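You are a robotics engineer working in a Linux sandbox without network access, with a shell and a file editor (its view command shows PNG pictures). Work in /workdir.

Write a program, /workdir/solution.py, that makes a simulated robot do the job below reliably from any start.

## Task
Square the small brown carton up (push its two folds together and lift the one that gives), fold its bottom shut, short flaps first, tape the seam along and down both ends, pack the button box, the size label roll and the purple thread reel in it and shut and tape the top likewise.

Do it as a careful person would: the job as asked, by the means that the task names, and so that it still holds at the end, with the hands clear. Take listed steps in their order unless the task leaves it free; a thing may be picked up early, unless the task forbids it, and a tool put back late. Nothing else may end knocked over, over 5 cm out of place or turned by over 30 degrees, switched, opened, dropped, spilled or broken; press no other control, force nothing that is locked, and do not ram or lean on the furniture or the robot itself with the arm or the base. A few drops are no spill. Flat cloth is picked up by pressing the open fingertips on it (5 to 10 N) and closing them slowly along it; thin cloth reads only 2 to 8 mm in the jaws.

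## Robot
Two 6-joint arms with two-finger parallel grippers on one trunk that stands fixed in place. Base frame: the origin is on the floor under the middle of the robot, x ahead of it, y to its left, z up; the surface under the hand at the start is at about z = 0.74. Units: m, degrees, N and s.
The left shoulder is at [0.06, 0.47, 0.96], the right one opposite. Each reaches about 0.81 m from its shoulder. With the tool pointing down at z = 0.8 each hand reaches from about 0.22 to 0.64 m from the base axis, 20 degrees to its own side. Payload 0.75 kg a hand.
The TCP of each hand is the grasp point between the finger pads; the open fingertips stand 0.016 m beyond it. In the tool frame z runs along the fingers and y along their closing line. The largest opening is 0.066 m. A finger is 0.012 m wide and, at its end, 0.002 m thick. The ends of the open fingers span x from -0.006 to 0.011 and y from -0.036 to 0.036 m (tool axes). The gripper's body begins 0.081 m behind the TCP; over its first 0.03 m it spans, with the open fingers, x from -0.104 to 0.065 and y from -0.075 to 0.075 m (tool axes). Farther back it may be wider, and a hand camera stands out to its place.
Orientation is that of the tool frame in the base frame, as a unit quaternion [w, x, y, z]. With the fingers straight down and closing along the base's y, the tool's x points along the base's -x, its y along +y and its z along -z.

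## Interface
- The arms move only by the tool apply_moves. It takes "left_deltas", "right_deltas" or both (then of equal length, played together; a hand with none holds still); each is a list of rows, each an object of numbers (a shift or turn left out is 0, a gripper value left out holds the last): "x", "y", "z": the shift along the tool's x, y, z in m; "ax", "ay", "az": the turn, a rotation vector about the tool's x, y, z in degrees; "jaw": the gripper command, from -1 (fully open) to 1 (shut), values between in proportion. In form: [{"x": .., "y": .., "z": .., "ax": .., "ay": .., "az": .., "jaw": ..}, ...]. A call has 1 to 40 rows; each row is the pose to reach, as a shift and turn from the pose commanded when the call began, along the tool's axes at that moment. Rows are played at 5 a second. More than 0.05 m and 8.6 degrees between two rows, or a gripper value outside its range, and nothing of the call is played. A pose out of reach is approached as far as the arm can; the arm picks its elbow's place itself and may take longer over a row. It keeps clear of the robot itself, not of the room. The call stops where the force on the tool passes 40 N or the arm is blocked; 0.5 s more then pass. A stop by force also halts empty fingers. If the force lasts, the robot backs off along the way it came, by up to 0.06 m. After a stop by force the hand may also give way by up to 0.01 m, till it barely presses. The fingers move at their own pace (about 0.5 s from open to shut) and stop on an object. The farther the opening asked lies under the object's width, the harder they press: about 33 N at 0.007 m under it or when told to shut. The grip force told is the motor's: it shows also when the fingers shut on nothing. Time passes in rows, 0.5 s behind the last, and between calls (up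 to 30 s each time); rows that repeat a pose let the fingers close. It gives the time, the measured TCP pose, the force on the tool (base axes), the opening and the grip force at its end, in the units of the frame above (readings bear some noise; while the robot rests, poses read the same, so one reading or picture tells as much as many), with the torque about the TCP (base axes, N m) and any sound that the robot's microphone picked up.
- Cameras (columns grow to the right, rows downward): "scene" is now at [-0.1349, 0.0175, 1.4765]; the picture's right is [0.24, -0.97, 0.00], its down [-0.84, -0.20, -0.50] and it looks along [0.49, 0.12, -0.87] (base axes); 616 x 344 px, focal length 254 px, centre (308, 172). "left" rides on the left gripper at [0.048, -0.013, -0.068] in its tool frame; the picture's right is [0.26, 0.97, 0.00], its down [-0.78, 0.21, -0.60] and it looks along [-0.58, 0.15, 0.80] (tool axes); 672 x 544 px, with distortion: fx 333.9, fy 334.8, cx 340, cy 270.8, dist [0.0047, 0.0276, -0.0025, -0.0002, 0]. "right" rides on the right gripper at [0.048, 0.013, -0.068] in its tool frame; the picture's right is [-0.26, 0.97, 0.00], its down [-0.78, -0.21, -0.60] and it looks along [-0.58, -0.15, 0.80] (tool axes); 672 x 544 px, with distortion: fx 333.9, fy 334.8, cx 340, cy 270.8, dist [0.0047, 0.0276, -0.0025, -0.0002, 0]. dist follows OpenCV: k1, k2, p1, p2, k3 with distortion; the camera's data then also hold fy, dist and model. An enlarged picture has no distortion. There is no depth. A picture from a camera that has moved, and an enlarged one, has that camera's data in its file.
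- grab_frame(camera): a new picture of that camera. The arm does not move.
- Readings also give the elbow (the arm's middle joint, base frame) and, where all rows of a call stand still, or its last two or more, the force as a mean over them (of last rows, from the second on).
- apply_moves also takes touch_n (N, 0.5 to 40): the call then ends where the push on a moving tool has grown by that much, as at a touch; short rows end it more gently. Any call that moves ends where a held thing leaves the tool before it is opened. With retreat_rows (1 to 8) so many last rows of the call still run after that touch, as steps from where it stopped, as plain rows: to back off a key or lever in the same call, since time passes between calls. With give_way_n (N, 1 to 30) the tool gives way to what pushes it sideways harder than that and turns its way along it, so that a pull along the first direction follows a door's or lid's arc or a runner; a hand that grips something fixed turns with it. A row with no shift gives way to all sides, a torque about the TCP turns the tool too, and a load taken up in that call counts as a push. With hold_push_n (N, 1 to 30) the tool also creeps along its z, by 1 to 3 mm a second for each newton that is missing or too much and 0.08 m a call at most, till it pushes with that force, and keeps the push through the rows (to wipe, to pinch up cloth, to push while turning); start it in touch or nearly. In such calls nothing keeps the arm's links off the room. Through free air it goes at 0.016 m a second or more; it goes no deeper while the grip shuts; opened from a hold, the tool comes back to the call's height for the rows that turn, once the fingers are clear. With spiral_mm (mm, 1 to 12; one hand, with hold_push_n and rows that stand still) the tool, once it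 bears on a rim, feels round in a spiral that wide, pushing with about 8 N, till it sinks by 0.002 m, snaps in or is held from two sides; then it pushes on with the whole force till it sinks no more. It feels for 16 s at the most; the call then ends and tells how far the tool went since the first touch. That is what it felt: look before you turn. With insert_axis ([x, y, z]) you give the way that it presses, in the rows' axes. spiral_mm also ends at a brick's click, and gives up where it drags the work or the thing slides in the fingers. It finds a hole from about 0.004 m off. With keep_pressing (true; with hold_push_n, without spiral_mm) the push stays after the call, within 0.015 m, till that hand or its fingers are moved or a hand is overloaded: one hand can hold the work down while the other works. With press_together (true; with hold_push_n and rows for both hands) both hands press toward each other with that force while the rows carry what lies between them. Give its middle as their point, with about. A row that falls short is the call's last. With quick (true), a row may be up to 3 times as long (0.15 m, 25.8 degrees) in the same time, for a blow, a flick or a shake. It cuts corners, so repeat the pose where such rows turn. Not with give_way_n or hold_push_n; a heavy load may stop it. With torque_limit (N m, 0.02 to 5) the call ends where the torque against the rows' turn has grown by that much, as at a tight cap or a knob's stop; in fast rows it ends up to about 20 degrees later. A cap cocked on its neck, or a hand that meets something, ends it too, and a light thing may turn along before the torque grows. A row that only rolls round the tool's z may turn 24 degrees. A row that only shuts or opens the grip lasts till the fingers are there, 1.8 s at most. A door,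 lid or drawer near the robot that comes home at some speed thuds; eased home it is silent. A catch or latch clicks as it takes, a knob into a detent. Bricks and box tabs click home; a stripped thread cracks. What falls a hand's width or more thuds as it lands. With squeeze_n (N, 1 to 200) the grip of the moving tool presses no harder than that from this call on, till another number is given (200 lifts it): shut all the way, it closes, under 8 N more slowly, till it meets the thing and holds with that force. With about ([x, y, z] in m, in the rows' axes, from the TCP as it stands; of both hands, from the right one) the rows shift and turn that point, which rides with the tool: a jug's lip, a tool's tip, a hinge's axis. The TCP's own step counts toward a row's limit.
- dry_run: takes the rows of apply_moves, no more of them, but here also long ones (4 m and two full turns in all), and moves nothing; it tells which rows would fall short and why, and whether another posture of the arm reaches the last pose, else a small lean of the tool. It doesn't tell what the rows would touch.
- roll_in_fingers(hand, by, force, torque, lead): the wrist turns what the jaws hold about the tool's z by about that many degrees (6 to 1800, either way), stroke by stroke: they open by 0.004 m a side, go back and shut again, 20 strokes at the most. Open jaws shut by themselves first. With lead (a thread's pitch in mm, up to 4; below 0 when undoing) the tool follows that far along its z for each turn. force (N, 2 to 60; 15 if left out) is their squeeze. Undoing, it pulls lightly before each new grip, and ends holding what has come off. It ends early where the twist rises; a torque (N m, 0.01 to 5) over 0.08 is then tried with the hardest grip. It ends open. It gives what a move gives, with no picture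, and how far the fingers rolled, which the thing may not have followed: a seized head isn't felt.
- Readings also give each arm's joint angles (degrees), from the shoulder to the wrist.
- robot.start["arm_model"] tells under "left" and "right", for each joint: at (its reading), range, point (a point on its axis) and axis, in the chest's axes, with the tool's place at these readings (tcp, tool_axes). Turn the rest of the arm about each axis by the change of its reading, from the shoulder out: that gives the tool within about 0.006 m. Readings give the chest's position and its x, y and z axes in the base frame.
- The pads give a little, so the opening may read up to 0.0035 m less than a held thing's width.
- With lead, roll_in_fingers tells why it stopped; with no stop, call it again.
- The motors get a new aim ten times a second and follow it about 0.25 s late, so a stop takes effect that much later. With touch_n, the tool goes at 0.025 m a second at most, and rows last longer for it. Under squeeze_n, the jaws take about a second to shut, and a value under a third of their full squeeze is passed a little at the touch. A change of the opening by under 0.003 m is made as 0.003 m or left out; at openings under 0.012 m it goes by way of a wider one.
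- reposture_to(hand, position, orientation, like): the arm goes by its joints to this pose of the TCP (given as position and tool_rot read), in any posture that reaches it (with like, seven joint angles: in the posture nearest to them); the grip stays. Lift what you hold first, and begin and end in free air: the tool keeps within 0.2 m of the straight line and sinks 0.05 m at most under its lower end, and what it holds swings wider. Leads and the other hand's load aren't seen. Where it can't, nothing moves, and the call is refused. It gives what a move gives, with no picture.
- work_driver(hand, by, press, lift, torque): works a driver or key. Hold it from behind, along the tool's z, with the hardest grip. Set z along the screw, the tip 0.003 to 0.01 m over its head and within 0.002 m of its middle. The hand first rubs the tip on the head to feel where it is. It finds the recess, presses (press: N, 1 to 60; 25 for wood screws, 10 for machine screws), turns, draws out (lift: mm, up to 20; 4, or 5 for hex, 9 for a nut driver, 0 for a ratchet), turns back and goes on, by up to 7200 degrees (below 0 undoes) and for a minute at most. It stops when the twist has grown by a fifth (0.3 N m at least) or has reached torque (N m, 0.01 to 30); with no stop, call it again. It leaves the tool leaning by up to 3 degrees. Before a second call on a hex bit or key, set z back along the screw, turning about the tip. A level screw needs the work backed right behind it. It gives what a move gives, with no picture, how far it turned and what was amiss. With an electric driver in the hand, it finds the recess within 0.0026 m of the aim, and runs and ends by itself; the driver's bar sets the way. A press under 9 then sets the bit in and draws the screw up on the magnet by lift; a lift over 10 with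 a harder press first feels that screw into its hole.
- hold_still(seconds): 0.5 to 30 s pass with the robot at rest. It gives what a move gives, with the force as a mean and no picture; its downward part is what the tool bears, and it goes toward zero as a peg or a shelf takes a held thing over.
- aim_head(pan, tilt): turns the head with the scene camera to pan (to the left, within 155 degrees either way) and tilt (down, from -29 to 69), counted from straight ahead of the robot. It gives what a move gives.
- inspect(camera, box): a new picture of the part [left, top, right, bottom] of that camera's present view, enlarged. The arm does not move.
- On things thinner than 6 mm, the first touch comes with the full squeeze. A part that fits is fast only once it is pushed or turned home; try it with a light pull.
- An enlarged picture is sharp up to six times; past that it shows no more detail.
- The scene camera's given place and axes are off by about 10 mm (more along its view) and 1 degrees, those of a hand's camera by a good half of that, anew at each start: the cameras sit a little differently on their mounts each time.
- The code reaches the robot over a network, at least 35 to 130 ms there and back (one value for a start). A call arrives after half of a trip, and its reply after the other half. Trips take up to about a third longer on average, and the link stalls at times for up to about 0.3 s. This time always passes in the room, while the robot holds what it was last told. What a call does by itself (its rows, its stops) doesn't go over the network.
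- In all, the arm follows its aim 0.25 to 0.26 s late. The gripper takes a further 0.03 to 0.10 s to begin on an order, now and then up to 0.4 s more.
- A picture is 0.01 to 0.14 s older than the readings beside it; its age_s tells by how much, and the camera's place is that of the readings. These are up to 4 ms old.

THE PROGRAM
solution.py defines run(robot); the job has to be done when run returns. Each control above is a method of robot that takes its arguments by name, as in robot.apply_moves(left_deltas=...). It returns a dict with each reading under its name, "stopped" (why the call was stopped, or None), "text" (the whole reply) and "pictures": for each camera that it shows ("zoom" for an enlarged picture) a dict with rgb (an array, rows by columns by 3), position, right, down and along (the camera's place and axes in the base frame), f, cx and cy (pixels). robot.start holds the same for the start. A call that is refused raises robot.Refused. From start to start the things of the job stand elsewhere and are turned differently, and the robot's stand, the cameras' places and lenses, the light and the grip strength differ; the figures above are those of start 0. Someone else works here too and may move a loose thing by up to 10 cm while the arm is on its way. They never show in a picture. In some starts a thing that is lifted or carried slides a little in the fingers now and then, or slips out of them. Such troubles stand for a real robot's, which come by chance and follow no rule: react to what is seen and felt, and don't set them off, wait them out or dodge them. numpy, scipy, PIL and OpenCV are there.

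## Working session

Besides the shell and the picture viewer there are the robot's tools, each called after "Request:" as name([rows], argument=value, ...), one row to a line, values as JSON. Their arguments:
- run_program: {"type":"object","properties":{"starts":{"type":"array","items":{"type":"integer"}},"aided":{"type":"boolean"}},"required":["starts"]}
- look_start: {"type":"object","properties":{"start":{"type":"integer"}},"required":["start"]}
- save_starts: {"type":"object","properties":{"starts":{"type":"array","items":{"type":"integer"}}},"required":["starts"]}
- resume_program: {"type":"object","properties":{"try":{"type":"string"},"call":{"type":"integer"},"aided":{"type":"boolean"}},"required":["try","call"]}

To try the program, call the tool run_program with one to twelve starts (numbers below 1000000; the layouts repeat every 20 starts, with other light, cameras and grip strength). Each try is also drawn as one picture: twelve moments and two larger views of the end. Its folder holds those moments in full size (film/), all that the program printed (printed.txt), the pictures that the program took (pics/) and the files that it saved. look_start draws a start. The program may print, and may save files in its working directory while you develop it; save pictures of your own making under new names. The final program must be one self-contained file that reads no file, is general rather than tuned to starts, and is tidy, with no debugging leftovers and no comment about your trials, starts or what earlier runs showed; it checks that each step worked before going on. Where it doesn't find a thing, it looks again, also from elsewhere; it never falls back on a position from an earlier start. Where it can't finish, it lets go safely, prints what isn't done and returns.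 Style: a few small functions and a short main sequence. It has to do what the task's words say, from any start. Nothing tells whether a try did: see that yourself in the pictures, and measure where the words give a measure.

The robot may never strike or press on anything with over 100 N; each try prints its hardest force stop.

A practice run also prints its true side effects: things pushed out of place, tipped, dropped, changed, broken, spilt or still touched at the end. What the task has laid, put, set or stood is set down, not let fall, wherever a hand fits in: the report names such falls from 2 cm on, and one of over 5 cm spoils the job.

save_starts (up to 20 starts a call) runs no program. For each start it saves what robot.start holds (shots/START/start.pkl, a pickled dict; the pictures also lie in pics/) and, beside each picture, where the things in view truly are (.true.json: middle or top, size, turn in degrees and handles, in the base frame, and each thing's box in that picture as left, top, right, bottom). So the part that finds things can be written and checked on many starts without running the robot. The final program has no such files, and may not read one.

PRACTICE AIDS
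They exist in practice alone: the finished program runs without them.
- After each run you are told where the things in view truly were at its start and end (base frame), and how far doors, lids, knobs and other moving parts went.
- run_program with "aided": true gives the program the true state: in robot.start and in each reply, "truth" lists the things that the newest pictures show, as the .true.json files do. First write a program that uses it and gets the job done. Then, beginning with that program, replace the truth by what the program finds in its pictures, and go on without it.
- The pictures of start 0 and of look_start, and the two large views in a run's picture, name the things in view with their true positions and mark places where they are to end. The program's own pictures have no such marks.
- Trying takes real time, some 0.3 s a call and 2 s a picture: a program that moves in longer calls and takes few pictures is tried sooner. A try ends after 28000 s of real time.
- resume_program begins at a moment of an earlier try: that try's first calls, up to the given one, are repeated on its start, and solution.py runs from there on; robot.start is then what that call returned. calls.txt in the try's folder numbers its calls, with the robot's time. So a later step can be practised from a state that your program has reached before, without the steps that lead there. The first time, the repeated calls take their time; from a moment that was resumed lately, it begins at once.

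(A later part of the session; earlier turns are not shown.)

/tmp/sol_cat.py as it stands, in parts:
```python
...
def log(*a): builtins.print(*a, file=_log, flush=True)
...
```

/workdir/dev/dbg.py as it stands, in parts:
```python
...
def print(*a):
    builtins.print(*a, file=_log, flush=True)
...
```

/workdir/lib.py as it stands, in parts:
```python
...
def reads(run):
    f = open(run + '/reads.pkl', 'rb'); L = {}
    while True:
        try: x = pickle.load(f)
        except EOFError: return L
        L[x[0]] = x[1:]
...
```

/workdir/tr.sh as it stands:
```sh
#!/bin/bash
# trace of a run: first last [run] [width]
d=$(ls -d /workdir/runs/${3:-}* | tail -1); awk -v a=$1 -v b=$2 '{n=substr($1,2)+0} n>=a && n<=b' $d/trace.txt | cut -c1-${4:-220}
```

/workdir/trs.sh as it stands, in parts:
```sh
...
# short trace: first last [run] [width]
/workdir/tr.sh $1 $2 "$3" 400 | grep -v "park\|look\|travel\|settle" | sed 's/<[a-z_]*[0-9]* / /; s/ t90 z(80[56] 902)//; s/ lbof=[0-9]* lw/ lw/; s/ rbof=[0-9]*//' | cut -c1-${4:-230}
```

Request:
run_program(starts=[0,3,12,17], aided=true)

```text
start 0: the program ran to its end; ended at 414 s after 182 calls; force stops 0; side effects: none; picture: runs/078_start0/film.png
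truly, at the start (base frame, m): small brown carton middle [0.434, -0.113, 0.742], turned -102.0 degrees; button box middle [0.364, 0.104, 0.756], turned 82.0 degrees; small brown carton inside top [0.392, -0.104, 0.808], turned -102.0 degrees; size label roll middle [0.465, 0.052, 0.755], turned 161.0 degrees; purple thread reel middle [0.444, 0.179, 0.769], turned -99.0 degrees; small brown carton back bottom flap middle [0.326, -0.223, 0.75], turned to 0.0 degrees (shut 90.0, open 0.0); small brown carton back wall middle [0.406, -0.24, 0.75], turned to 178.0 degrees (shut 90.0, open 0.0); small brown carton back top flap middle [0.485, -0.258, 0.75], turned to 0.0 degrees (shut 90.0, open 0.0); small brown carton front bottom flap middle [0.354, -0.096, 0.742], turned to 0.0 degrees (shut 90.0, open 0.0); small brown carton left bottom flap middle [0.364, -0.067, 0.748], turned to 0.0 degrees (shut 90.0, open 0.0); small brown carton left wall middle [0.44, -0.084, 0.748], turned to 2.0 degrees (shut 90.0, open 0.0); small brown carton front top flap middle [0.513, -0.131, 0.742], turned to 0.0 degrees (shut 90.0, open 0.0); small brown carton left top flap middle [0.516, -0.101, 0.748], turned to 0.0 degrees (shut 90.0, open 0.0); green thumb knob middle [0.399, 0.26, 0.757], turned -90.0 degrees; blue thumb knob middle [0.451, 0.26, 0.757], turned -90.0 degrees; red tape gun middle [0.489, -0.436, 0.769], turned -6.0 degrees
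truly, at the end (base frame, m): small brown carton middle [0.337, -0.162, 0.854], turned -34.0 degrees; button box middle [0.364, 0.104, 0.756], turned 82.0 degrees; small brown carton inside top [0.374, -0.106, 0.896], turned -34.0 degrees; size label roll middle [0.466, 0.063, 0.755], turned 162.0 degrees; purple thread reel middle [0.444, 0.179, 0.769], turned -99.0 degrees; tension spring middle [0.399, 0.31, 0.757], turned -90.0 degrees; green thumb knob middle [0.399, 0.26, 0.757], turned -90.0 degrees; tension spring middle [0.451, 0.31, 0.757], turned -90.0 degrees; blue thumb knob middle [0.451, 0.26, 0.757], turned -90.0 degrees; eyelet bar middle [0.412, 0.49, 0.75], turned -88.0 degrees; yellow t-shirt middle [0.486, -0.657, 0.763], its own corners (two of the hem, then the upper outer ends) [[0.397, -0.677, 0.742], [0.467, -0.736, 0.755], [0.542, -0.745, 0.751], [0.451, -0.556, 0.741]], the middle of its top edge [0.593, -0.69, 0.754], 24% lying open; spring peg board middle [0.477, 0.285, 0.747], turned -90.0 degrees; tension spring middle [0.503, 0.31, 0.757], turned -90.0 degrees; red tape gun middle [0.489, -0.436, 0.769], turned -6.0 degrees; small brown carton front bottom flap middle [0.338, -0.161, 0.935], turned to 1.1 degrees (shut 90.0, open 0.0); yellow thumb knob middle [0.503, 0.26, 0.757], turned -90.0 degrees
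truly, parts that move: small brown carton back bottom flap turns from 90 (shut) to 0 (open) degrees: 0 at the start, -1.3 to 0 on the way, -1.1 at the end; small brown carton back wall turns from 90 (shut) to 0 (open) degrees: 178 at the start, 47.5 to 178 on the way, 103.3 at the end; small brown carton back top flap turns from 90 (shut) to 0 (open) degrees: 0 at the start, 0 to 1.7 on the way, 0.9 at the end; small brown carton front bottom flap turns from 90 (shut) to 0 (open) degrees: 0 at the start, -0.4 to 1.8 on the way, 1.1 at the end; small brown carton left bottom flap turns from 90 (shut) to 0 (open) degrees: 0 at the start, 0 to 0.8 on the way, 0.4 at the end; small brown carton left wall turns from 90 (shut) to 0 (open) degrees: 2 at the start, 2 to 132.5 on the way, 76.7 at the end; small brown carton front top flap turns from 90 (shut) to 0 (open) degrees: 0 at the start, -0.2 to 0.1 on the way, -0 at the end; small brown carton left top flap turns from 90 (shut) to 0 (open) degrees: 0 at the start, 0 to 0 on the way, 0 at the end

start 3: the program ran to its end; ended at 1267 s after 458 calls; force stops 0; side effects: none; picture: runs/078_start3/film.png
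truly, at the start (base frame, m): small brown carton middle [0.347, -0.129, 0.742], turned -100.0 degrees; button box middle [0.437, 0.13, 0.756], turned 27.0 degrees; small brown carton inside top [0.306, -0.122, 0.808], turned -100.0 degrees; size label roll middle [0.311, 0.056, 0.755], turned 44.0 degrees; purple thread reel middle [0.454, 0.02, 0.769], turned 68.0 degrees; green thumb knob middle [0.349, 0.21, 0.757], turned -90.0 degrees; small brown carton back wall middle [0.326, -0.257, 0.75], turned to 178.0 degrees (shut 90.0, open 0.0); small brown carton left wall middle [0.352, -0.1, 0.748], turned to 2.0 degrees (shut 90.0, open 0.0); small brown carton back top flap middle [0.406, -0.271, 0.75], turned to 0.0 degrees (shut 90.0, open 0.0); small brown carton front top flap middle [0.428, -0.143, 0.742], turned to 0.0 degrees (shut 90.0, open 0.0); small brown carton left top flap middle [0.429, -0.112, 0.748], turned to 0.0 degrees (shut 90.0, open 0.0); blue thumb knob middle [0.401, 0.21, 0.757], turned -90.0 degrees; yellow thumb knob middle [0.453, 0.21, 0.757], turned -90.0 degrees; small brown carton left bottom flap middle [0.276, -0.087, 0.748], turned to 0.0 degrees (shut 90.0, open 0.0); small brown carton back bottom flap middle [0.246, -0.244, 0.75], turned to 0.0 degrees (shut 90.0, open 0.0); small brown carton front bottom flap middle [0.267, -0.116, 0.742], turned to 0.0 degrees (shut 90.0, open 0.0)
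truly, at the end (base frame, m): small brown carton middle [0.303, -0.204, 0.79], turned 144.0 degrees; button box middle [0.315, -0.103, 0.763], turned -127.0 degrees; size label roll middle [0.383, -0.136, 0.762], turned 123.0 degrees; purple thread reel middle [0.326, -0.191, 0.774], turned -153.0 degrees; red tape gun middle [0.503, -0.529, 0.769], turned 19.0 degrees; yellow t-shirt middle [0.436, -0.707, 0.763], its own corners (two of the hem, then the upper outer ends) [[0.347, -0.727, 0.742], [0.417, -0.786, 0.755], [0.491, -0.795, 0.751], [0.401, -0.606, 0.741]], the middle of its top edge [0.543, -0.74, 0.754], 24% lying open; small brown carton left wall middle [0.419, -0.207, 0.79], turned to 88.8 degrees (shut 90.0, open 0.0); small brown carton left top flap middle [0.392, -0.188, 0.836], turned to 87.1 degrees (shut 90.0, open 0.0); tension spring middle [0.349, 0.26, 0.757], turned -90.0 degrees; eyelet bar middle [0.362, 0.44, 0.75], turned -88.0 degrees; small brown carton front top flap middle [0.317, -0.185, 0.861], turned to 46.3 degrees (shut 90.0, open 0.0); small brown carton left bottom flap middle [0.392, -0.188, 0.745], turned to 89.6 degrees (shut 90.0, open 0.0); tension spring middle [0.401, 0.26, 0.757], turned -90.0 degrees; green thumb knob middle [0.349, 0.21, 0.757], turned -90.0 degrees; blue thumb knob middle [0.401, 0.21, 0.757], turned -90.0 degrees; tension spring middle [0.453, 0.26, 0.757], turned -90.0 degrees
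truly, parts that move: small brown carton back wall turns from 90 (shut) to 0 (open) degrees: 178 at the start, 48.4 to 178 on the way, 91.2 at the end; small brown carton left wall turns from 90 (shut) to 0 (open) degrees: 2 at the start, 2 to 131.6 on the way, 88.8 at the end; small brown carton back top flap turns from 90 (shut) to 0 (open) degrees: 0 at the start, -1.5 to 90.4 on the way, 53.2 at the end; small brown carton front top flap turns from 90 (shut) to 0 (open) degrees: 0 at the start, -1.9 to 90.4 on the way, 46.3 at the end; small brown carton left top flap turns from 90 (shut) to 0 (open) degrees: 0 at the start, -1 to 141.5 on the way, 87.1 at the end; small brown carton left bottom flap turns from 90 (shut) to 0 (open) degrees: 0 at the start, 0 to 143.8 on the way, 89.6 at the end; small brown carton back bottom flap turns from 90 (shut) to 0 (open) degrees: 0 at the start, -1.4 to 90.4 on the way, 90 at the end; small brown carton front bottom flap turns from 90 (shut) to 0 (open) degrees: 0 at the start, -0.8 to 90.4 on the way, 90 at the end

start 12: the program ran to its end; ended at 419 s after 177 calls; force stops 0; side effects: none; picture: runs/078_start12/film.png
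truly, at the start (base frame, m): small brown carton middle [0.387, -0.248, 0.742], turned -98.0 degrees; button box middle [0.328, 0.02, 0.756], turned -165.0 degrees; small brown carton inside top [0.346, -0.243, 0.808], turned -98.0 degrees; size label roll middle [0.367, -0.063, 0.755], turned 95.0 degrees; purple thread reel middle [0.52, -0.057, 0.769], turned -29.0 degrees; small brown carton back wall middle [0.369, -0.377, 0.75], turned to 178.0 degrees (shut 90.0, open 0.0); small brown carton back bottom flap middle [0.289, -0.366, 0.75], turned to 0.0 degrees (shut 90.0, open 0.0); small brown carton back top flap middle [0.45, -0.388, 0.75], turned to 0.0 degrees (shut 90.0, open 0.0); green thumb knob middle [0.399, 0.11, 0.757], turned -90.0 degrees; small brown carton left bottom flap middle [0.315, -0.208, 0.748], turned to 0.0 degrees (shut 90.0, open 0.0); blue thumb knob middle [0.451, 0.11, 0.757], turned -90.0 degrees; small brown carton front bottom flap middle [0.307, -0.237, 0.742], turned to 0.0 degrees (shut 90.0, open 0.0); tension spring middle [0.399, 0.16, 0.757], turned -90.0 degrees; small brown carton left wall middle [0.391, -0.219, 0.748], turned to 2.0 degrees (shut 90.0, open 0.0); red tape gun middle [0.462, -0.558, 0.769], turned 5.0 degrees; small brown carton front top flap middle [0.468, -0.26, 0.742], turned to 0.0 degrees (shut 90.0, open 0.0)
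truly, at the end (base frame, m): small brown carton middle [0.337, -0.177, 0.854], turned -32.0 degrees; button box middle [0.328, 0.02, 0.756], turned -165.0 degrees; small brown carton inside top [0.373, -0.121, 0.896], turned -32.0 degrees; size label roll middle [0.457, 0.007, 0.755], turned 109.0 degrees; purple thread reel middle [0.52, -0.053, 0.769], turned -28.0 degrees; eyelet bar middle [0.412, 0.34, 0.75], turned -88.0 degrees; red tape gun middle [0.462, -0.558, 0.769], turned 5.0 degrees; small brown carton front bottom flap middle [0.338, -0.177, 0.935], turned to 1.3 degrees (shut 90.0, open 0.0); tension spring middle [0.399, 0.16, 0.757], turned -90.0 degrees; tension spring middle [0.451, 0.16, 0.757], turned -90.0 degrees; green thumb knob middle [0.399, 0.11, 0.757], turned -90.0 degrees; small brown carton right bottom flap middle [0.464, -0.18, 0.931], turned to 1.1 degrees (shut 90.0, open 0.0); disc peg board middle [0.477, 0.545, 0.753], turned -90.0 degrees; blue thumb knob middle [0.451, 0.11, 0.757], turned -90.0 degrees; tension spring middle [0.503, 0.16, 0.757], turned -90.0 degrees
truly, parts that move: small brown carton back wall turns from 90 (shut) to 0 (open) degrees: 178 at the start, 46.6 to 178 on the way, 101.3 at the end; small brown carton back bottom flap turns from 90 (shut) to 0 (open) degrees: 0 at the start, -1.2 to 0 on the way, -1.1 at the end; small brown carton back top flap turns from 90 (shut) to 0 (open) degrees: 0 at the start, 0 to 1.7 on the way, 0.9 at the end; small brown carton left bottom flap turns from 90 (shut) to 0 (open) degrees: 0 at the start, 0 to 0.8 on the way, 0.5 at the end; small brown carton front bottom flap turns from 90 (shut) to 0 (open) degrees: 0 at the start, -1.5 to 1.9 on the way, 1.3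 at the end; small brown carton left wall turns from 90 (shut) to 0 (open) degrees: 2 at the start, 2 to 133.4 on the way, 78.7 at the end; small brown carton front top flap turns from 90 (shut) to 0 (open) degrees: 0 at the start, -0.1 to 0.1 on the way, -0.1 at the end; small brown carton left top flap turns from 90 (shut) to 0 (open) degrees: 0 at the start, 0 to 0 on the way, 0 at the end

start 17: the program ran to its end; ended at 368 s after 162 calls; force stops 0; side effects: none; picture: runs/078_start17/film.png
truly, at the start (base frame, m): small brown carton middle [0.471, -0.098, 0.742], turned -100.0 degrees; button box middle [0.361, 0.068, 0.756], turned -80.0 degrees; small brown carton inside top [0.429, -0.091, 0.808], turned -100.0 degrees; size label roll middle [0.539, 0.069, 0.755], turned 62.0 degrees; purple thread reel middle [0.444, 0.061, 0.769], turned 21.0 degrees; green thumb knob middle [0.399, 0.21, 0.757], turned -90.0 degrees; blue thumb knob middle [0.451, 0.21, 0.757], turned -90.0 degrees; small brown carton left bottom flap middle [0.4, -0.055, 0.748], turned to 0.0 degrees (shut 90.0, open 0.0); tension spring middle [0.399, 0.26, 0.757], turned -90.0 degrees; small brown carton back bottom flap middle [0.368, -0.212, 0.75], turned to 0.0 degrees (shut 90.0, open 0.0); small brown carton front bottom flap middle [0.391, -0.084, 0.742], turned to 0.0 degrees (shut 90.0, open 0.0); yellow thumb knob middle [0.503, 0.21, 0.757], turned -90.0 degrees; tension spring middle [0.451, 0.26, 0.757], turned -90.0 degrees; small brown carton back wall middle [0.448, -0.226, 0.75], turned to 178.0 degrees (shut 90.0, open 0.0); spring peg board middle [0.477, 0.235, 0.747], turned -90.0 degrees; small brown carton left wall middle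 [0.476, -0.069, 0.748], turned to 2.0 degrees (shut 90.0, open 0.0)
truly, at the end (base frame, m): small brown carton middle [0.35, -0.154, 0.854], turned -32.0 degrees; button box middle [0.361, 0.068, 0.756], turned -80.0 degrees; small brown carton inside top [0.385, -0.098, 0.896], turned -32.0 degrees; size label roll middle [0.539, 0.069, 0.755], turned 62.0 degrees; purple thread reel middle [0.444, 0.061, 0.769], turned 21.0 degrees; tension spring middle [0.399, 0.26, 0.757], turned -90.0 degrees; eyelet bar middle [0.412, 0.44, 0.75], turned -88.0 degrees; green thumb knob middle [0.399, 0.21, 0.757], turned -90.0 degrees; tension spring middle [0.451, 0.26, 0.757], turned -90.0 degrees; blue thumb knob middle [0.451, 0.21, 0.757], turned -90.0 degrees; tension spring middle [0.503, 0.26, 0.757], turned -90.0 degrees; spring peg board middle [0.477, 0.235, 0.747], turned -90.0 degrees; small brown carton front bottom flap middle [0.35, -0.154, 0.935], turned to 1.2 degrees (shut 90.0, open 0.0); yellow t-shirt middle [0.486, -0.707, 0.763], its own corners (two of the hem, then the upper outer ends) [[0.397, -0.727, 0.742], [0.467, -0.786, 0.755], [0.542, -0.795, 0.751], [0.451, -0.606, 0.741]], the middle of its top edge [0.593, -0.74, 0.754], 24% lying open; yellow thumb knob middle [0.503, 0.21, 0.757], turned -90.0 degrees; red tape gun middle [0.533, -0.494, 0.769], turned 9.0 degrees
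truly, parts that move: small brown carton left bottom flap turns from 90 (shut) to 0 (open) degrees: 0 at the start, 0 to 0.7 on the way, 0.5 at the end; small brown carton back bottom flap turns from 90 (shut) to 0 (open) degrees: 0 at the start, -1.1 to 0 on the way, -1 at the end; small brown carton front bottom flap turns from 90 (shut) to 0 (open) degrees: 0 at the start, -1.3 to 1.7 on the way, 1.2 at the end; small brown carton back wall turns from 90 (shut) to 0 (open) degrees: 178 at the start, 47.8 to 178 on the way, 103 at the end; small brown carton left wall turns from 90 (shut) to 0 (open) degrees: 2 at the start, 2 to 132.2 on the way, 77 at the end; small brown carton right bottom flap turns from 90 (shut) to 0 (open) degrees: -0 at the start, -0 to 4.9 on the way, 1.1 at the end; small brown carton back top flap turns from 90 (shut) to 0 (open) degrees: 0 at the start, 0 to 0.7 on the way, 0.7 at the end; small brown carton left top flap turns from 90 (shut) to 0 (open) degrees: 0 at the start, 0 to 0 on the way, 0 at the end
```

```bash
cd /workdir; cat > ls.sh <<'E'
#!/bin/bash
# short log: run [tail] [width]
d=$(ls -d /workdir/runs/$1* | tail -1); echo "-- $(basename $d)"
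uniq $d/log.txt | grep -v "^     true\|    the .* err\|^  File\|^    [a-z_.]*[(.~^ ]*[~^(]\|^Traceback\|^ *[~^]*$" | sed 's/ flaps \[0. 0.\]//; s/; the commanded.*//; s/stopped in //' | tail -${2:-30} | cut -c1-${3:-130}
E
chmod +x ls.sh; ./ls.sh 078_start0 12; ./ls.sh 078_start17 16; ./ls.sh 078_start3 52
```

```text
-- 078_start0
    opened 52 tilt 1 (440 -79 742) y-92 t0 z(740 744) lw=52 rbof=6
    opened 18 tilt 0 (437 -67 742) y-94 t0 z(740 744) lw=19
== 5 square_up #111 t=217
    box #112 (420 -193) yaw -88.9 angle 9.8 err (-6 -2) 0.1 true angle 12.6
    box #131 (405 -138) yaw -124.0 angle 97.0 err (-7 -1) -1.0 true angle 95.0
== 6 set_in_place #131 t=288
    box #132 (404 -142) yaw -116.4 angle 88.0 err (-8 -5) 6.6 true angle 95.0
    box #143 (384 -117) yaw -27.7 angle 88.0 err (-8 -3) 6.3 true angle 78.5
    box #156 (381 -118) yaw -27.2 angle 88.0 err (-8 -3) 5.8 true angle 77.3
    box #169 (383 -120) yaw -27.4 angle 88.0 err (-6 -3) 6.6 true angle 76.7
    raise Failed('the carton could not be turned')
<run_path>.Failed: the carton could not be turned
-- 078_start17
    cal 7 6 (2 -4 -10) [-0.9  0.8  0.9] L [-0.7  0.1 -0.5 -0.   1.9  0. ] R [ 0.2 -0.2  0.4 -0.8 -1.5  0. ]
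== 2 find_everything #25 t=41
== 3 make_room #32 t=43
== 4 open_and_stand #33 t=43
    opened 51 tilt 2 (482 -111 742) y-95 t0 z(740 744) lw=51 rbof=5
    opened 18 tilt 0 (479 -99 742) y-96 t0 z(740 744) lw=18
== 5 square_up #92 t=175
    box #93 (442 -194) yaw -87.7 angle 9.4 err (5 0) 1.3 true angle 12.2
    box #110 (422 -137) yaw -122.0 angle 97.3 err (0 1) -1.0 true angle 94.6
== 6 set_in_place #110 t=243
    box #111 (425 -141) yaw -110.2 angle 88.0 err (3 -2) 10.8 true angle 94.6
    box #122 (404 -110) yaw -24.1 angle 88.0 err (2 -2) 7.9 true angle 78.4
    box #136 (401 -111) yaw -24.0 angle 88.0 err (3 -3) 8.0 true angle 77.9
    box #149 (399 -112) yaw -23.5 angle 88.0 err (3 -3) 8.5 true angle 77.2
    raise Failed('the carton could not be turned')
<run_path>.Failed: the carton could not be turned
-- 078_start3
== 3 make_room #33 t=44
== 4 open_and_stand #34 t=44
    opened 52 tilt 5 (440 -140 742) y-90 t0 z(740 744) lw=50 rbof=5
    opened 16 tilt 0 (439 -130 742) y-91 t0 z(740 744) lw=18
== 5 square_up #94 t=179
    box #95 (387 -205) yaw -87.0 angle 8.7 err (5 -2) 1.0 true angle 12.3
    box #112 (373 -152) yaw -120.4 angle 95.5 err (8 -2) 0.6 true angle 93.9
== 6 set_in_place #112 t=247
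    box #113 (376 -153) yaw -113.6 angle 88.0 err (10 -4) 7.4 true angle 93.9
    box #124 (353 -154) yaw -32.0 angle 88.0 err (5 -2) 2.0 true angle 87.3
== 7 fold_short_flaps #124 t=275
    box #125 (353 -154) yaw -32.1 angle 88.0 err (6 -2) 1.9 true angle 87.3
    box #142 (347 -146) yaw -29.3 angle 88.0 err (5 -3) 2.7 true angle 87.0
  #156 STOP row 7 (right hand): the held thing left the tool
== 8 set_in_place #163 t=417
    box #164 (349 -152) yaw -28.6 angle 88.0 err (2 -2) 2.4 true angle 87.0
== 9 fold_long_flaps #164 t=417
    box #165 (351 -149) yaw -30.9 angle 88.0 flaps [-1.  2.] err (4 1) 0.1 true angle 87.0
    box #176 (346 -152) yaw -29.0 angle 88.0 flaps [52.  1.] err (2 -1) 2.0 true angle 87.4
    box #191 (350 -147) yaw -29.2 angle 88.0 flaps [45. 43.] err (2 -1) 1.8 true angle 88.5
== 10 tape #191 t=522
    box #207 (351 -147) yaw -29.5 angle 88.0 flaps [44. 42.] err (3 -2) 1.5 true angle 88.5
  #234 heard snap
    tape ran True
    box #252 (348 -146) yaw -26.3 angle 88.0 flaps [90 90] err (2 -2) 2.7 true angle 88.5
    tape shows True
== 11 turn_over #253 t=694
    box #254 (348 -146) yaw -26.5 angle 88.0 flaps [90 90] err (3 -2) 2.5 true angle 88.5
== 12 set_in_place #268 t=746
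    box #269 (345 -143) yaw -137.6 angle 92.0 err (1 1) 0.4 true angle 88.2
    box #281 (354 -153) yaw -213.9 angle 92.0 err (2 -1) 0.1 true angle 88.2
== 13 pack #281 t=776
    box #297 (357 -154) yaw -32.8 angle 92.0 err (4 -1) 1.2 true angle 88.2
    box #321 (357 -154) yaw -32.3 angle 92.0 err (4 -2) 1.7 true angle 88.2
    box #369 (354 -158) yaw -32.6 angle 92.0 err (4 -2) 2.4 true angle 88.2
== 14 set_in_place #379 t=991
    box #380 (350 -158) yaw -34.3 angle 92.0 err (0 -1) 0.7 true angle 88.2
== 15 fold_short_flaps #380 t=991
    box #381 (351 -159) yaw -33.8 angle 92.0 err (1 -2) 1.2 true angle 88.2
    box #398 (344 -152) yaw -33.3 angle 92.0 err (1 -3) 0.7 true angle 88.2
  #411 STOP row 6 (right hand): the held thing left the tool
  #412 STOP row 1 (right hand): the held thing left the tool
== 16 set_in_place #418 t=1132
    box #419 (345 -153) yaw -32.0 angle 92.0 err (0 -1) 3.0 true angle 88.2
== 17 fold_long_flaps #419 t=1132
    box #420 (346 -150) yaw -34.4 angle 92.0 flaps [0. 4.] err (2 2) 0.6 true angle 88.2
    box #431 (341 -156) yaw -33.8 angle 92.0 flaps [54.  5.] err (2 1) 1.2 true angle 88.7
    box #446 (342 -152) yaw -36.1 angle 92.0 flaps [50. 51.] err (1 -2) -0.1 true angle 88.8
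== 18 tape #446 t=1238
  #457 STOP row 8 (right hand): the held thing left the tool
    raise Failed('an arm was held up on its way')
<run_path>.Failed: an arm was held up on its way
```

```bash
cd /workdir && ./tr.sh 132 156 078_start0 400 | grep -v "settle\|look" | cut -c1-190 | sed 's/<[a-z_]*[0-9]* / /'; echo;  ./tr.sh 107 119 077_start0 400 | grep -v "settle\|look" | cut -c1-190| sed 's/<[a-z_]*[0-9]* / /'; echo; ./tr.sh 447 458 078_start3 150| sed 's/<[a-z_]*[0-9]* / /'; ./tr.sh 192 206 078_start3 150| sed 's/<[a-z_]*[0-9]* / /'
```

```text
#133 t295 travel326 |R (345 -113 1003) e(0 -3 -9) F(-7 -10 -4) w50
#134 t297 set_in_pl1011 |R (344 -114 926) e(-2 -4 -6) F(2 0 4) w50
#137 t301 grip240 |R (346 -110 933) e(1 0 1) F(-5 -7 1) w2 || (351 -104 854) y-117 t90 z(806 902) lw=91
#138 t307 set_in_pl1014 |R (351 -171 936) e(2 2 4) F(2 3 8) w2 || (347 -164 858) y-34 t89 z(806 910) lw=78
#139 t310 grip240 |R (349 -172 933) e(0 1 1) F(-3 -2 1) w45 || (345 -162 854) y-34 t90 z(806 902) lw=78
#140 t311 set_in_pl1016 |R (350 -172 1002) e(1 1 0) F(-1 0 -5) w45
#141 t312 park331 |R (350 -172 1003) e(1 1 1) F(0 0 -5) w45
#142 t317 travel326 |R (266 -538 1059) e(-4 2 -1) F(5 -2 4) w45
#144 t324 travel326 |R (382 -296 1033) e(-1 -2 -4) F(-8 -5 -5) w50
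#145 t326 travel326 |R (351 -177 1006) e(-1 -2 -6) F(-7 -9 -4) w50
#146 t328 set_in_pl1011 |R (350 -178 927) e(-1 -3 -5) F(1 0 4) w50
#149 t332 grip240 |R (352 -174 932) e(1 1 0) F(-5 -7 0) w2 || (343 -166 854) y-29 t90 z(806 902) lw=78
#150 t335 set_in_pl1014 |R (349 -171 933) e(0 2 1) F(3 1 9) w2 || (341 -162 854) y-33 t90 z(806 903) lw=78
#151 t338 grip240 |R (349 -172 927) e(-1 1 -5) F(4 3 2) w45 || (341 -162 854) y-33 t90 z(806 902) lw=77
#152 t339 set_in_pl1016 |R (349 -171 1000) e(0 2 -2) F(1 0 -6) w45
#153 t340 park331 |R (349 -171 1001) e(0 2 -1) F(0 1 -4) w45
#154 t346 travel326 |R (327 -484 1060) e(-4 2 -1) F(8 -1 3) w45
#155 t349 travel326 |R (268 -539 1060) e(-2 1 0) F(6 -1 4) w45

#108 t251 travel326 |R (450 -171 1003) e(-1 -1 -9) F(-12 -8 -5) w50
#109 t253 set_in_pl1002 |R (450 -171 925) e(-1 -1 -7) F(2 1 4) w50
#112 t258 grip240 |R (453 -170 934) e(2 0 2) F(-3 -2 0) w2 || (353 -84 854) y-129 t90 z(806 902) lw=89
#113 t264 set_in_pl1005 |R (360 -177 937) e(1 0 5) F(1 0 5) w2 || (437 -68 855) y147 t89 z(806 905) lw=89
#114 t266 grip240 |R (359 -178 934) e(0 -1 2) F(-3 -5 0) w45 || (438 -69 854) y147 t90 z(806 902) lw=88
#115 t268 set_in_pl1007 |R (360 -177 1003) e(0 0 1) F(1 0 -5) w45
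#116 t269 park331 |R (360 -178 1004) e(0 0 2) F(0 0 -5) w45
#117 t275 travel326 |R (328 -487 1061) e(-4 2 -2) F(7 1 3) w45
#118 t278 travel326 |R (268 -538 1059) e(-2 2 -1) F(6 0 3) w45

#447 t1238 look357<locate766
#448 t1245 travel326 |R (440 -445 1008) e(-2 -1 -6) F(0 -1 3) w66
#449 t1251 travel326 |R (464 -503 844) e(-5 0 -7) F(-1 0 3) w66
#450 t1253 travel326 |R (452 -509 822) e(-4 0 -4) F(0 -1 3) w66
#451 t1254 take_gun1161 |R (453 -509 792) e(-4 0 -4) F(-6 0 3) w66
#452 t1254 settle314 |R (456 -509 796) e(0 0 0) F(-1 0 -7) w66
#453 t1254 look357<has_moved779
#454 t1257 take_gun1163 |R (457 -510 750) e(0 -1 -1) F(-5 0 5) w66
#455 t1261 grip240 |R (458 -509 750) e(2 0 -1) F(0 0 3) w22
#456 t1263 take_gun1166 |R (452 -509 819) e(-4 0 -7) F(8 -1 -11) w22
#457 t1266 travel326 |R (485 -503 878) e(-24 -19 -127) F(1 -2 -1) w0 STOP stopped in row 8 (right hand): the held thing left the tool; th
#458 t1267 wait285
#192 t522 look357<locate766
#193 t529 travel326 |R (429 -445 1002) e(-2 0 -5) F(0 -2 3) w66
#194 t536 travel326 |R (446 -504 838) e(-4 -1 -4) F(0 -1 3) w66
#195 t537 travel326 |R (436 -506 822) e(-4 1 -4) F(1 -1 3) w66
#196 t538 take_gun1161 |R (436 -507 793) e(-3 0 -3) F(-6 1 3) w66
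#197 t539 settle314 |R (439 -508 796) e(0 -1 0) F(-2 -1 -7) w66
#198 t539 look357<has_moved779
#199 t542 take_gun1163 |R (441 -508 750) e(1 -1 -1) F(-4 -1 4) w66
#200 t546 grip240 |R (442 -507 750) e(2 1 -1) F(-4 0 2) w22
#201 t548 take_gun1166 |R (435 -505 820) e(-5 2 -6) F(7 -2 -10) w22
#202 t554 travel326 |R (492 -480 985) e(-5 1 -13) F(2 1 -10) w22 ROLLER est(224 -48 82) true(238 -50 93)
#203 t560 travel326 |R (446 -474 1089) e(-3 0 -13) F(3 2 -9) w22 ROLLER est(223 -203 12) true(219 -186 32)
#204 t563 travel326 |R (418 -486 1114) e(-3 0 -11) F(3 0 -9) w22 ROLLER est(275 -277 38) true(264 -259 50)
#205 t564 see_grip1147 |R (390 -346 1038) e(-4 -1 -10) F(-1 -1 0) w22 ROLLER est(122 -173 -42) true(111 -157 -27)
#206 t564 look357<see_grip1148
```

```bash
cd /workdir && python3 - <<'E'
import lib,glob
for run in ('062','065','068','074','078_start3'):
    R=lib.reads(glob.glob('runs/'+run+'*')[0]); old=None
    for n in R:
        r=R[n][0]
        if r.get('stopped') and 'held' in r['stopped']:
            print(run,n,r['clock'],r['right_position'],r['right_width'],r.get('heard'), r['stopped'][:40])
    print('  last', R[n][1].get('red tape gun'))
E
cat runs/065*/printed.txt | tail -5; cat runs/078_start3/printed.txt | tail; cat runs/078_start3/calls.txt | sed -n 455,458p | cut -c1-200
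```

```text
062 264 687.6 [0.3234, -0.0596, 1.0596] 0.0 thud, thud, thud stopped in row 10 (right hand): the held
  last {'name': 'red tape gun', 'centre': [0.394, -0.103, 1.037], 'size': [0.307, 0.125, 0.058], 'yaw': -95.0, 'tilt': 53, 'foot_top_z': [0.89, 1.184], 'handles': [[0.388, -0.025, 1.091]]}
065 243 645.9 [0.4349, -0.3363, 1.0611] 0.0 thud stopped in row 6 (right hand): the held 
  last {'name': 'red tape gun', 'centre': [0.576, -0.334, 0.769], 'size': [0.307, 0.125, 0.058], 'yaw': 130.0, 'tilt': 0, 'foot_top_z': [0.74, 0.798], 'handles': [[0.649, -0.394, 0.769]]}
  last {'name': 'red tape gun', 'centre': [0.468, -0.142, 1.053], 'size': [0.307, 0.125, 0.058], 'yaw': 122.0, 'tilt': 92, 'foot_top_z': [0.894, 1.212], 'handles': [[0.457, -0.14, 1.147]]}
074 536 1397.6 [0.5021, -0.4807, 0.8431] 0.0 None stopped in row 8 (right hand): the held 
  last {'name': 'red tape gun', 'centre': [0.439, -0.481, 1.097], 'size': [0.307, 0.125, 0.058], 'yaw': 0.0, 'tilt': 103, 'foot_top_z': [0.929, 1.264], 'handles': [[0.382, -0.473, 1.173]]}
078_start3 156 373.3 [0.4239, -0.1721, 0.8813] 0.0304 None stopped in row 7 (right hand): the held 
078_start3 411 1087.9 [0.4159, -0.1849, 0.8159] 0.0338 None stopped in row 6 (right hand): the held 
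078_start3 412 1089.2 [0.4158, -0.1848, 0.816] 0.0311 None stopped in row 1 (right hand): the held 
078_start3 457 1265.6 [0.474, -0.4955, 0.8898] 0.0 None stopped in row 8 (right hand): the held 
  last {'name': 'red tape gun', 'centre': [0.503, -0.529, 0.769], 'size': [0.307, 0.125, 0.058], 'yaw': 19.0, 'tilt': 0, 'foot_top_z': [0.74, 0.798], 'handles': [[0.42, -0.575, 0.769]]}
455 1260.7 s apply_moves
456 1262.8 s apply_moves
457 1265.6 s apply_moves
458 1266.6 s hold_still
```

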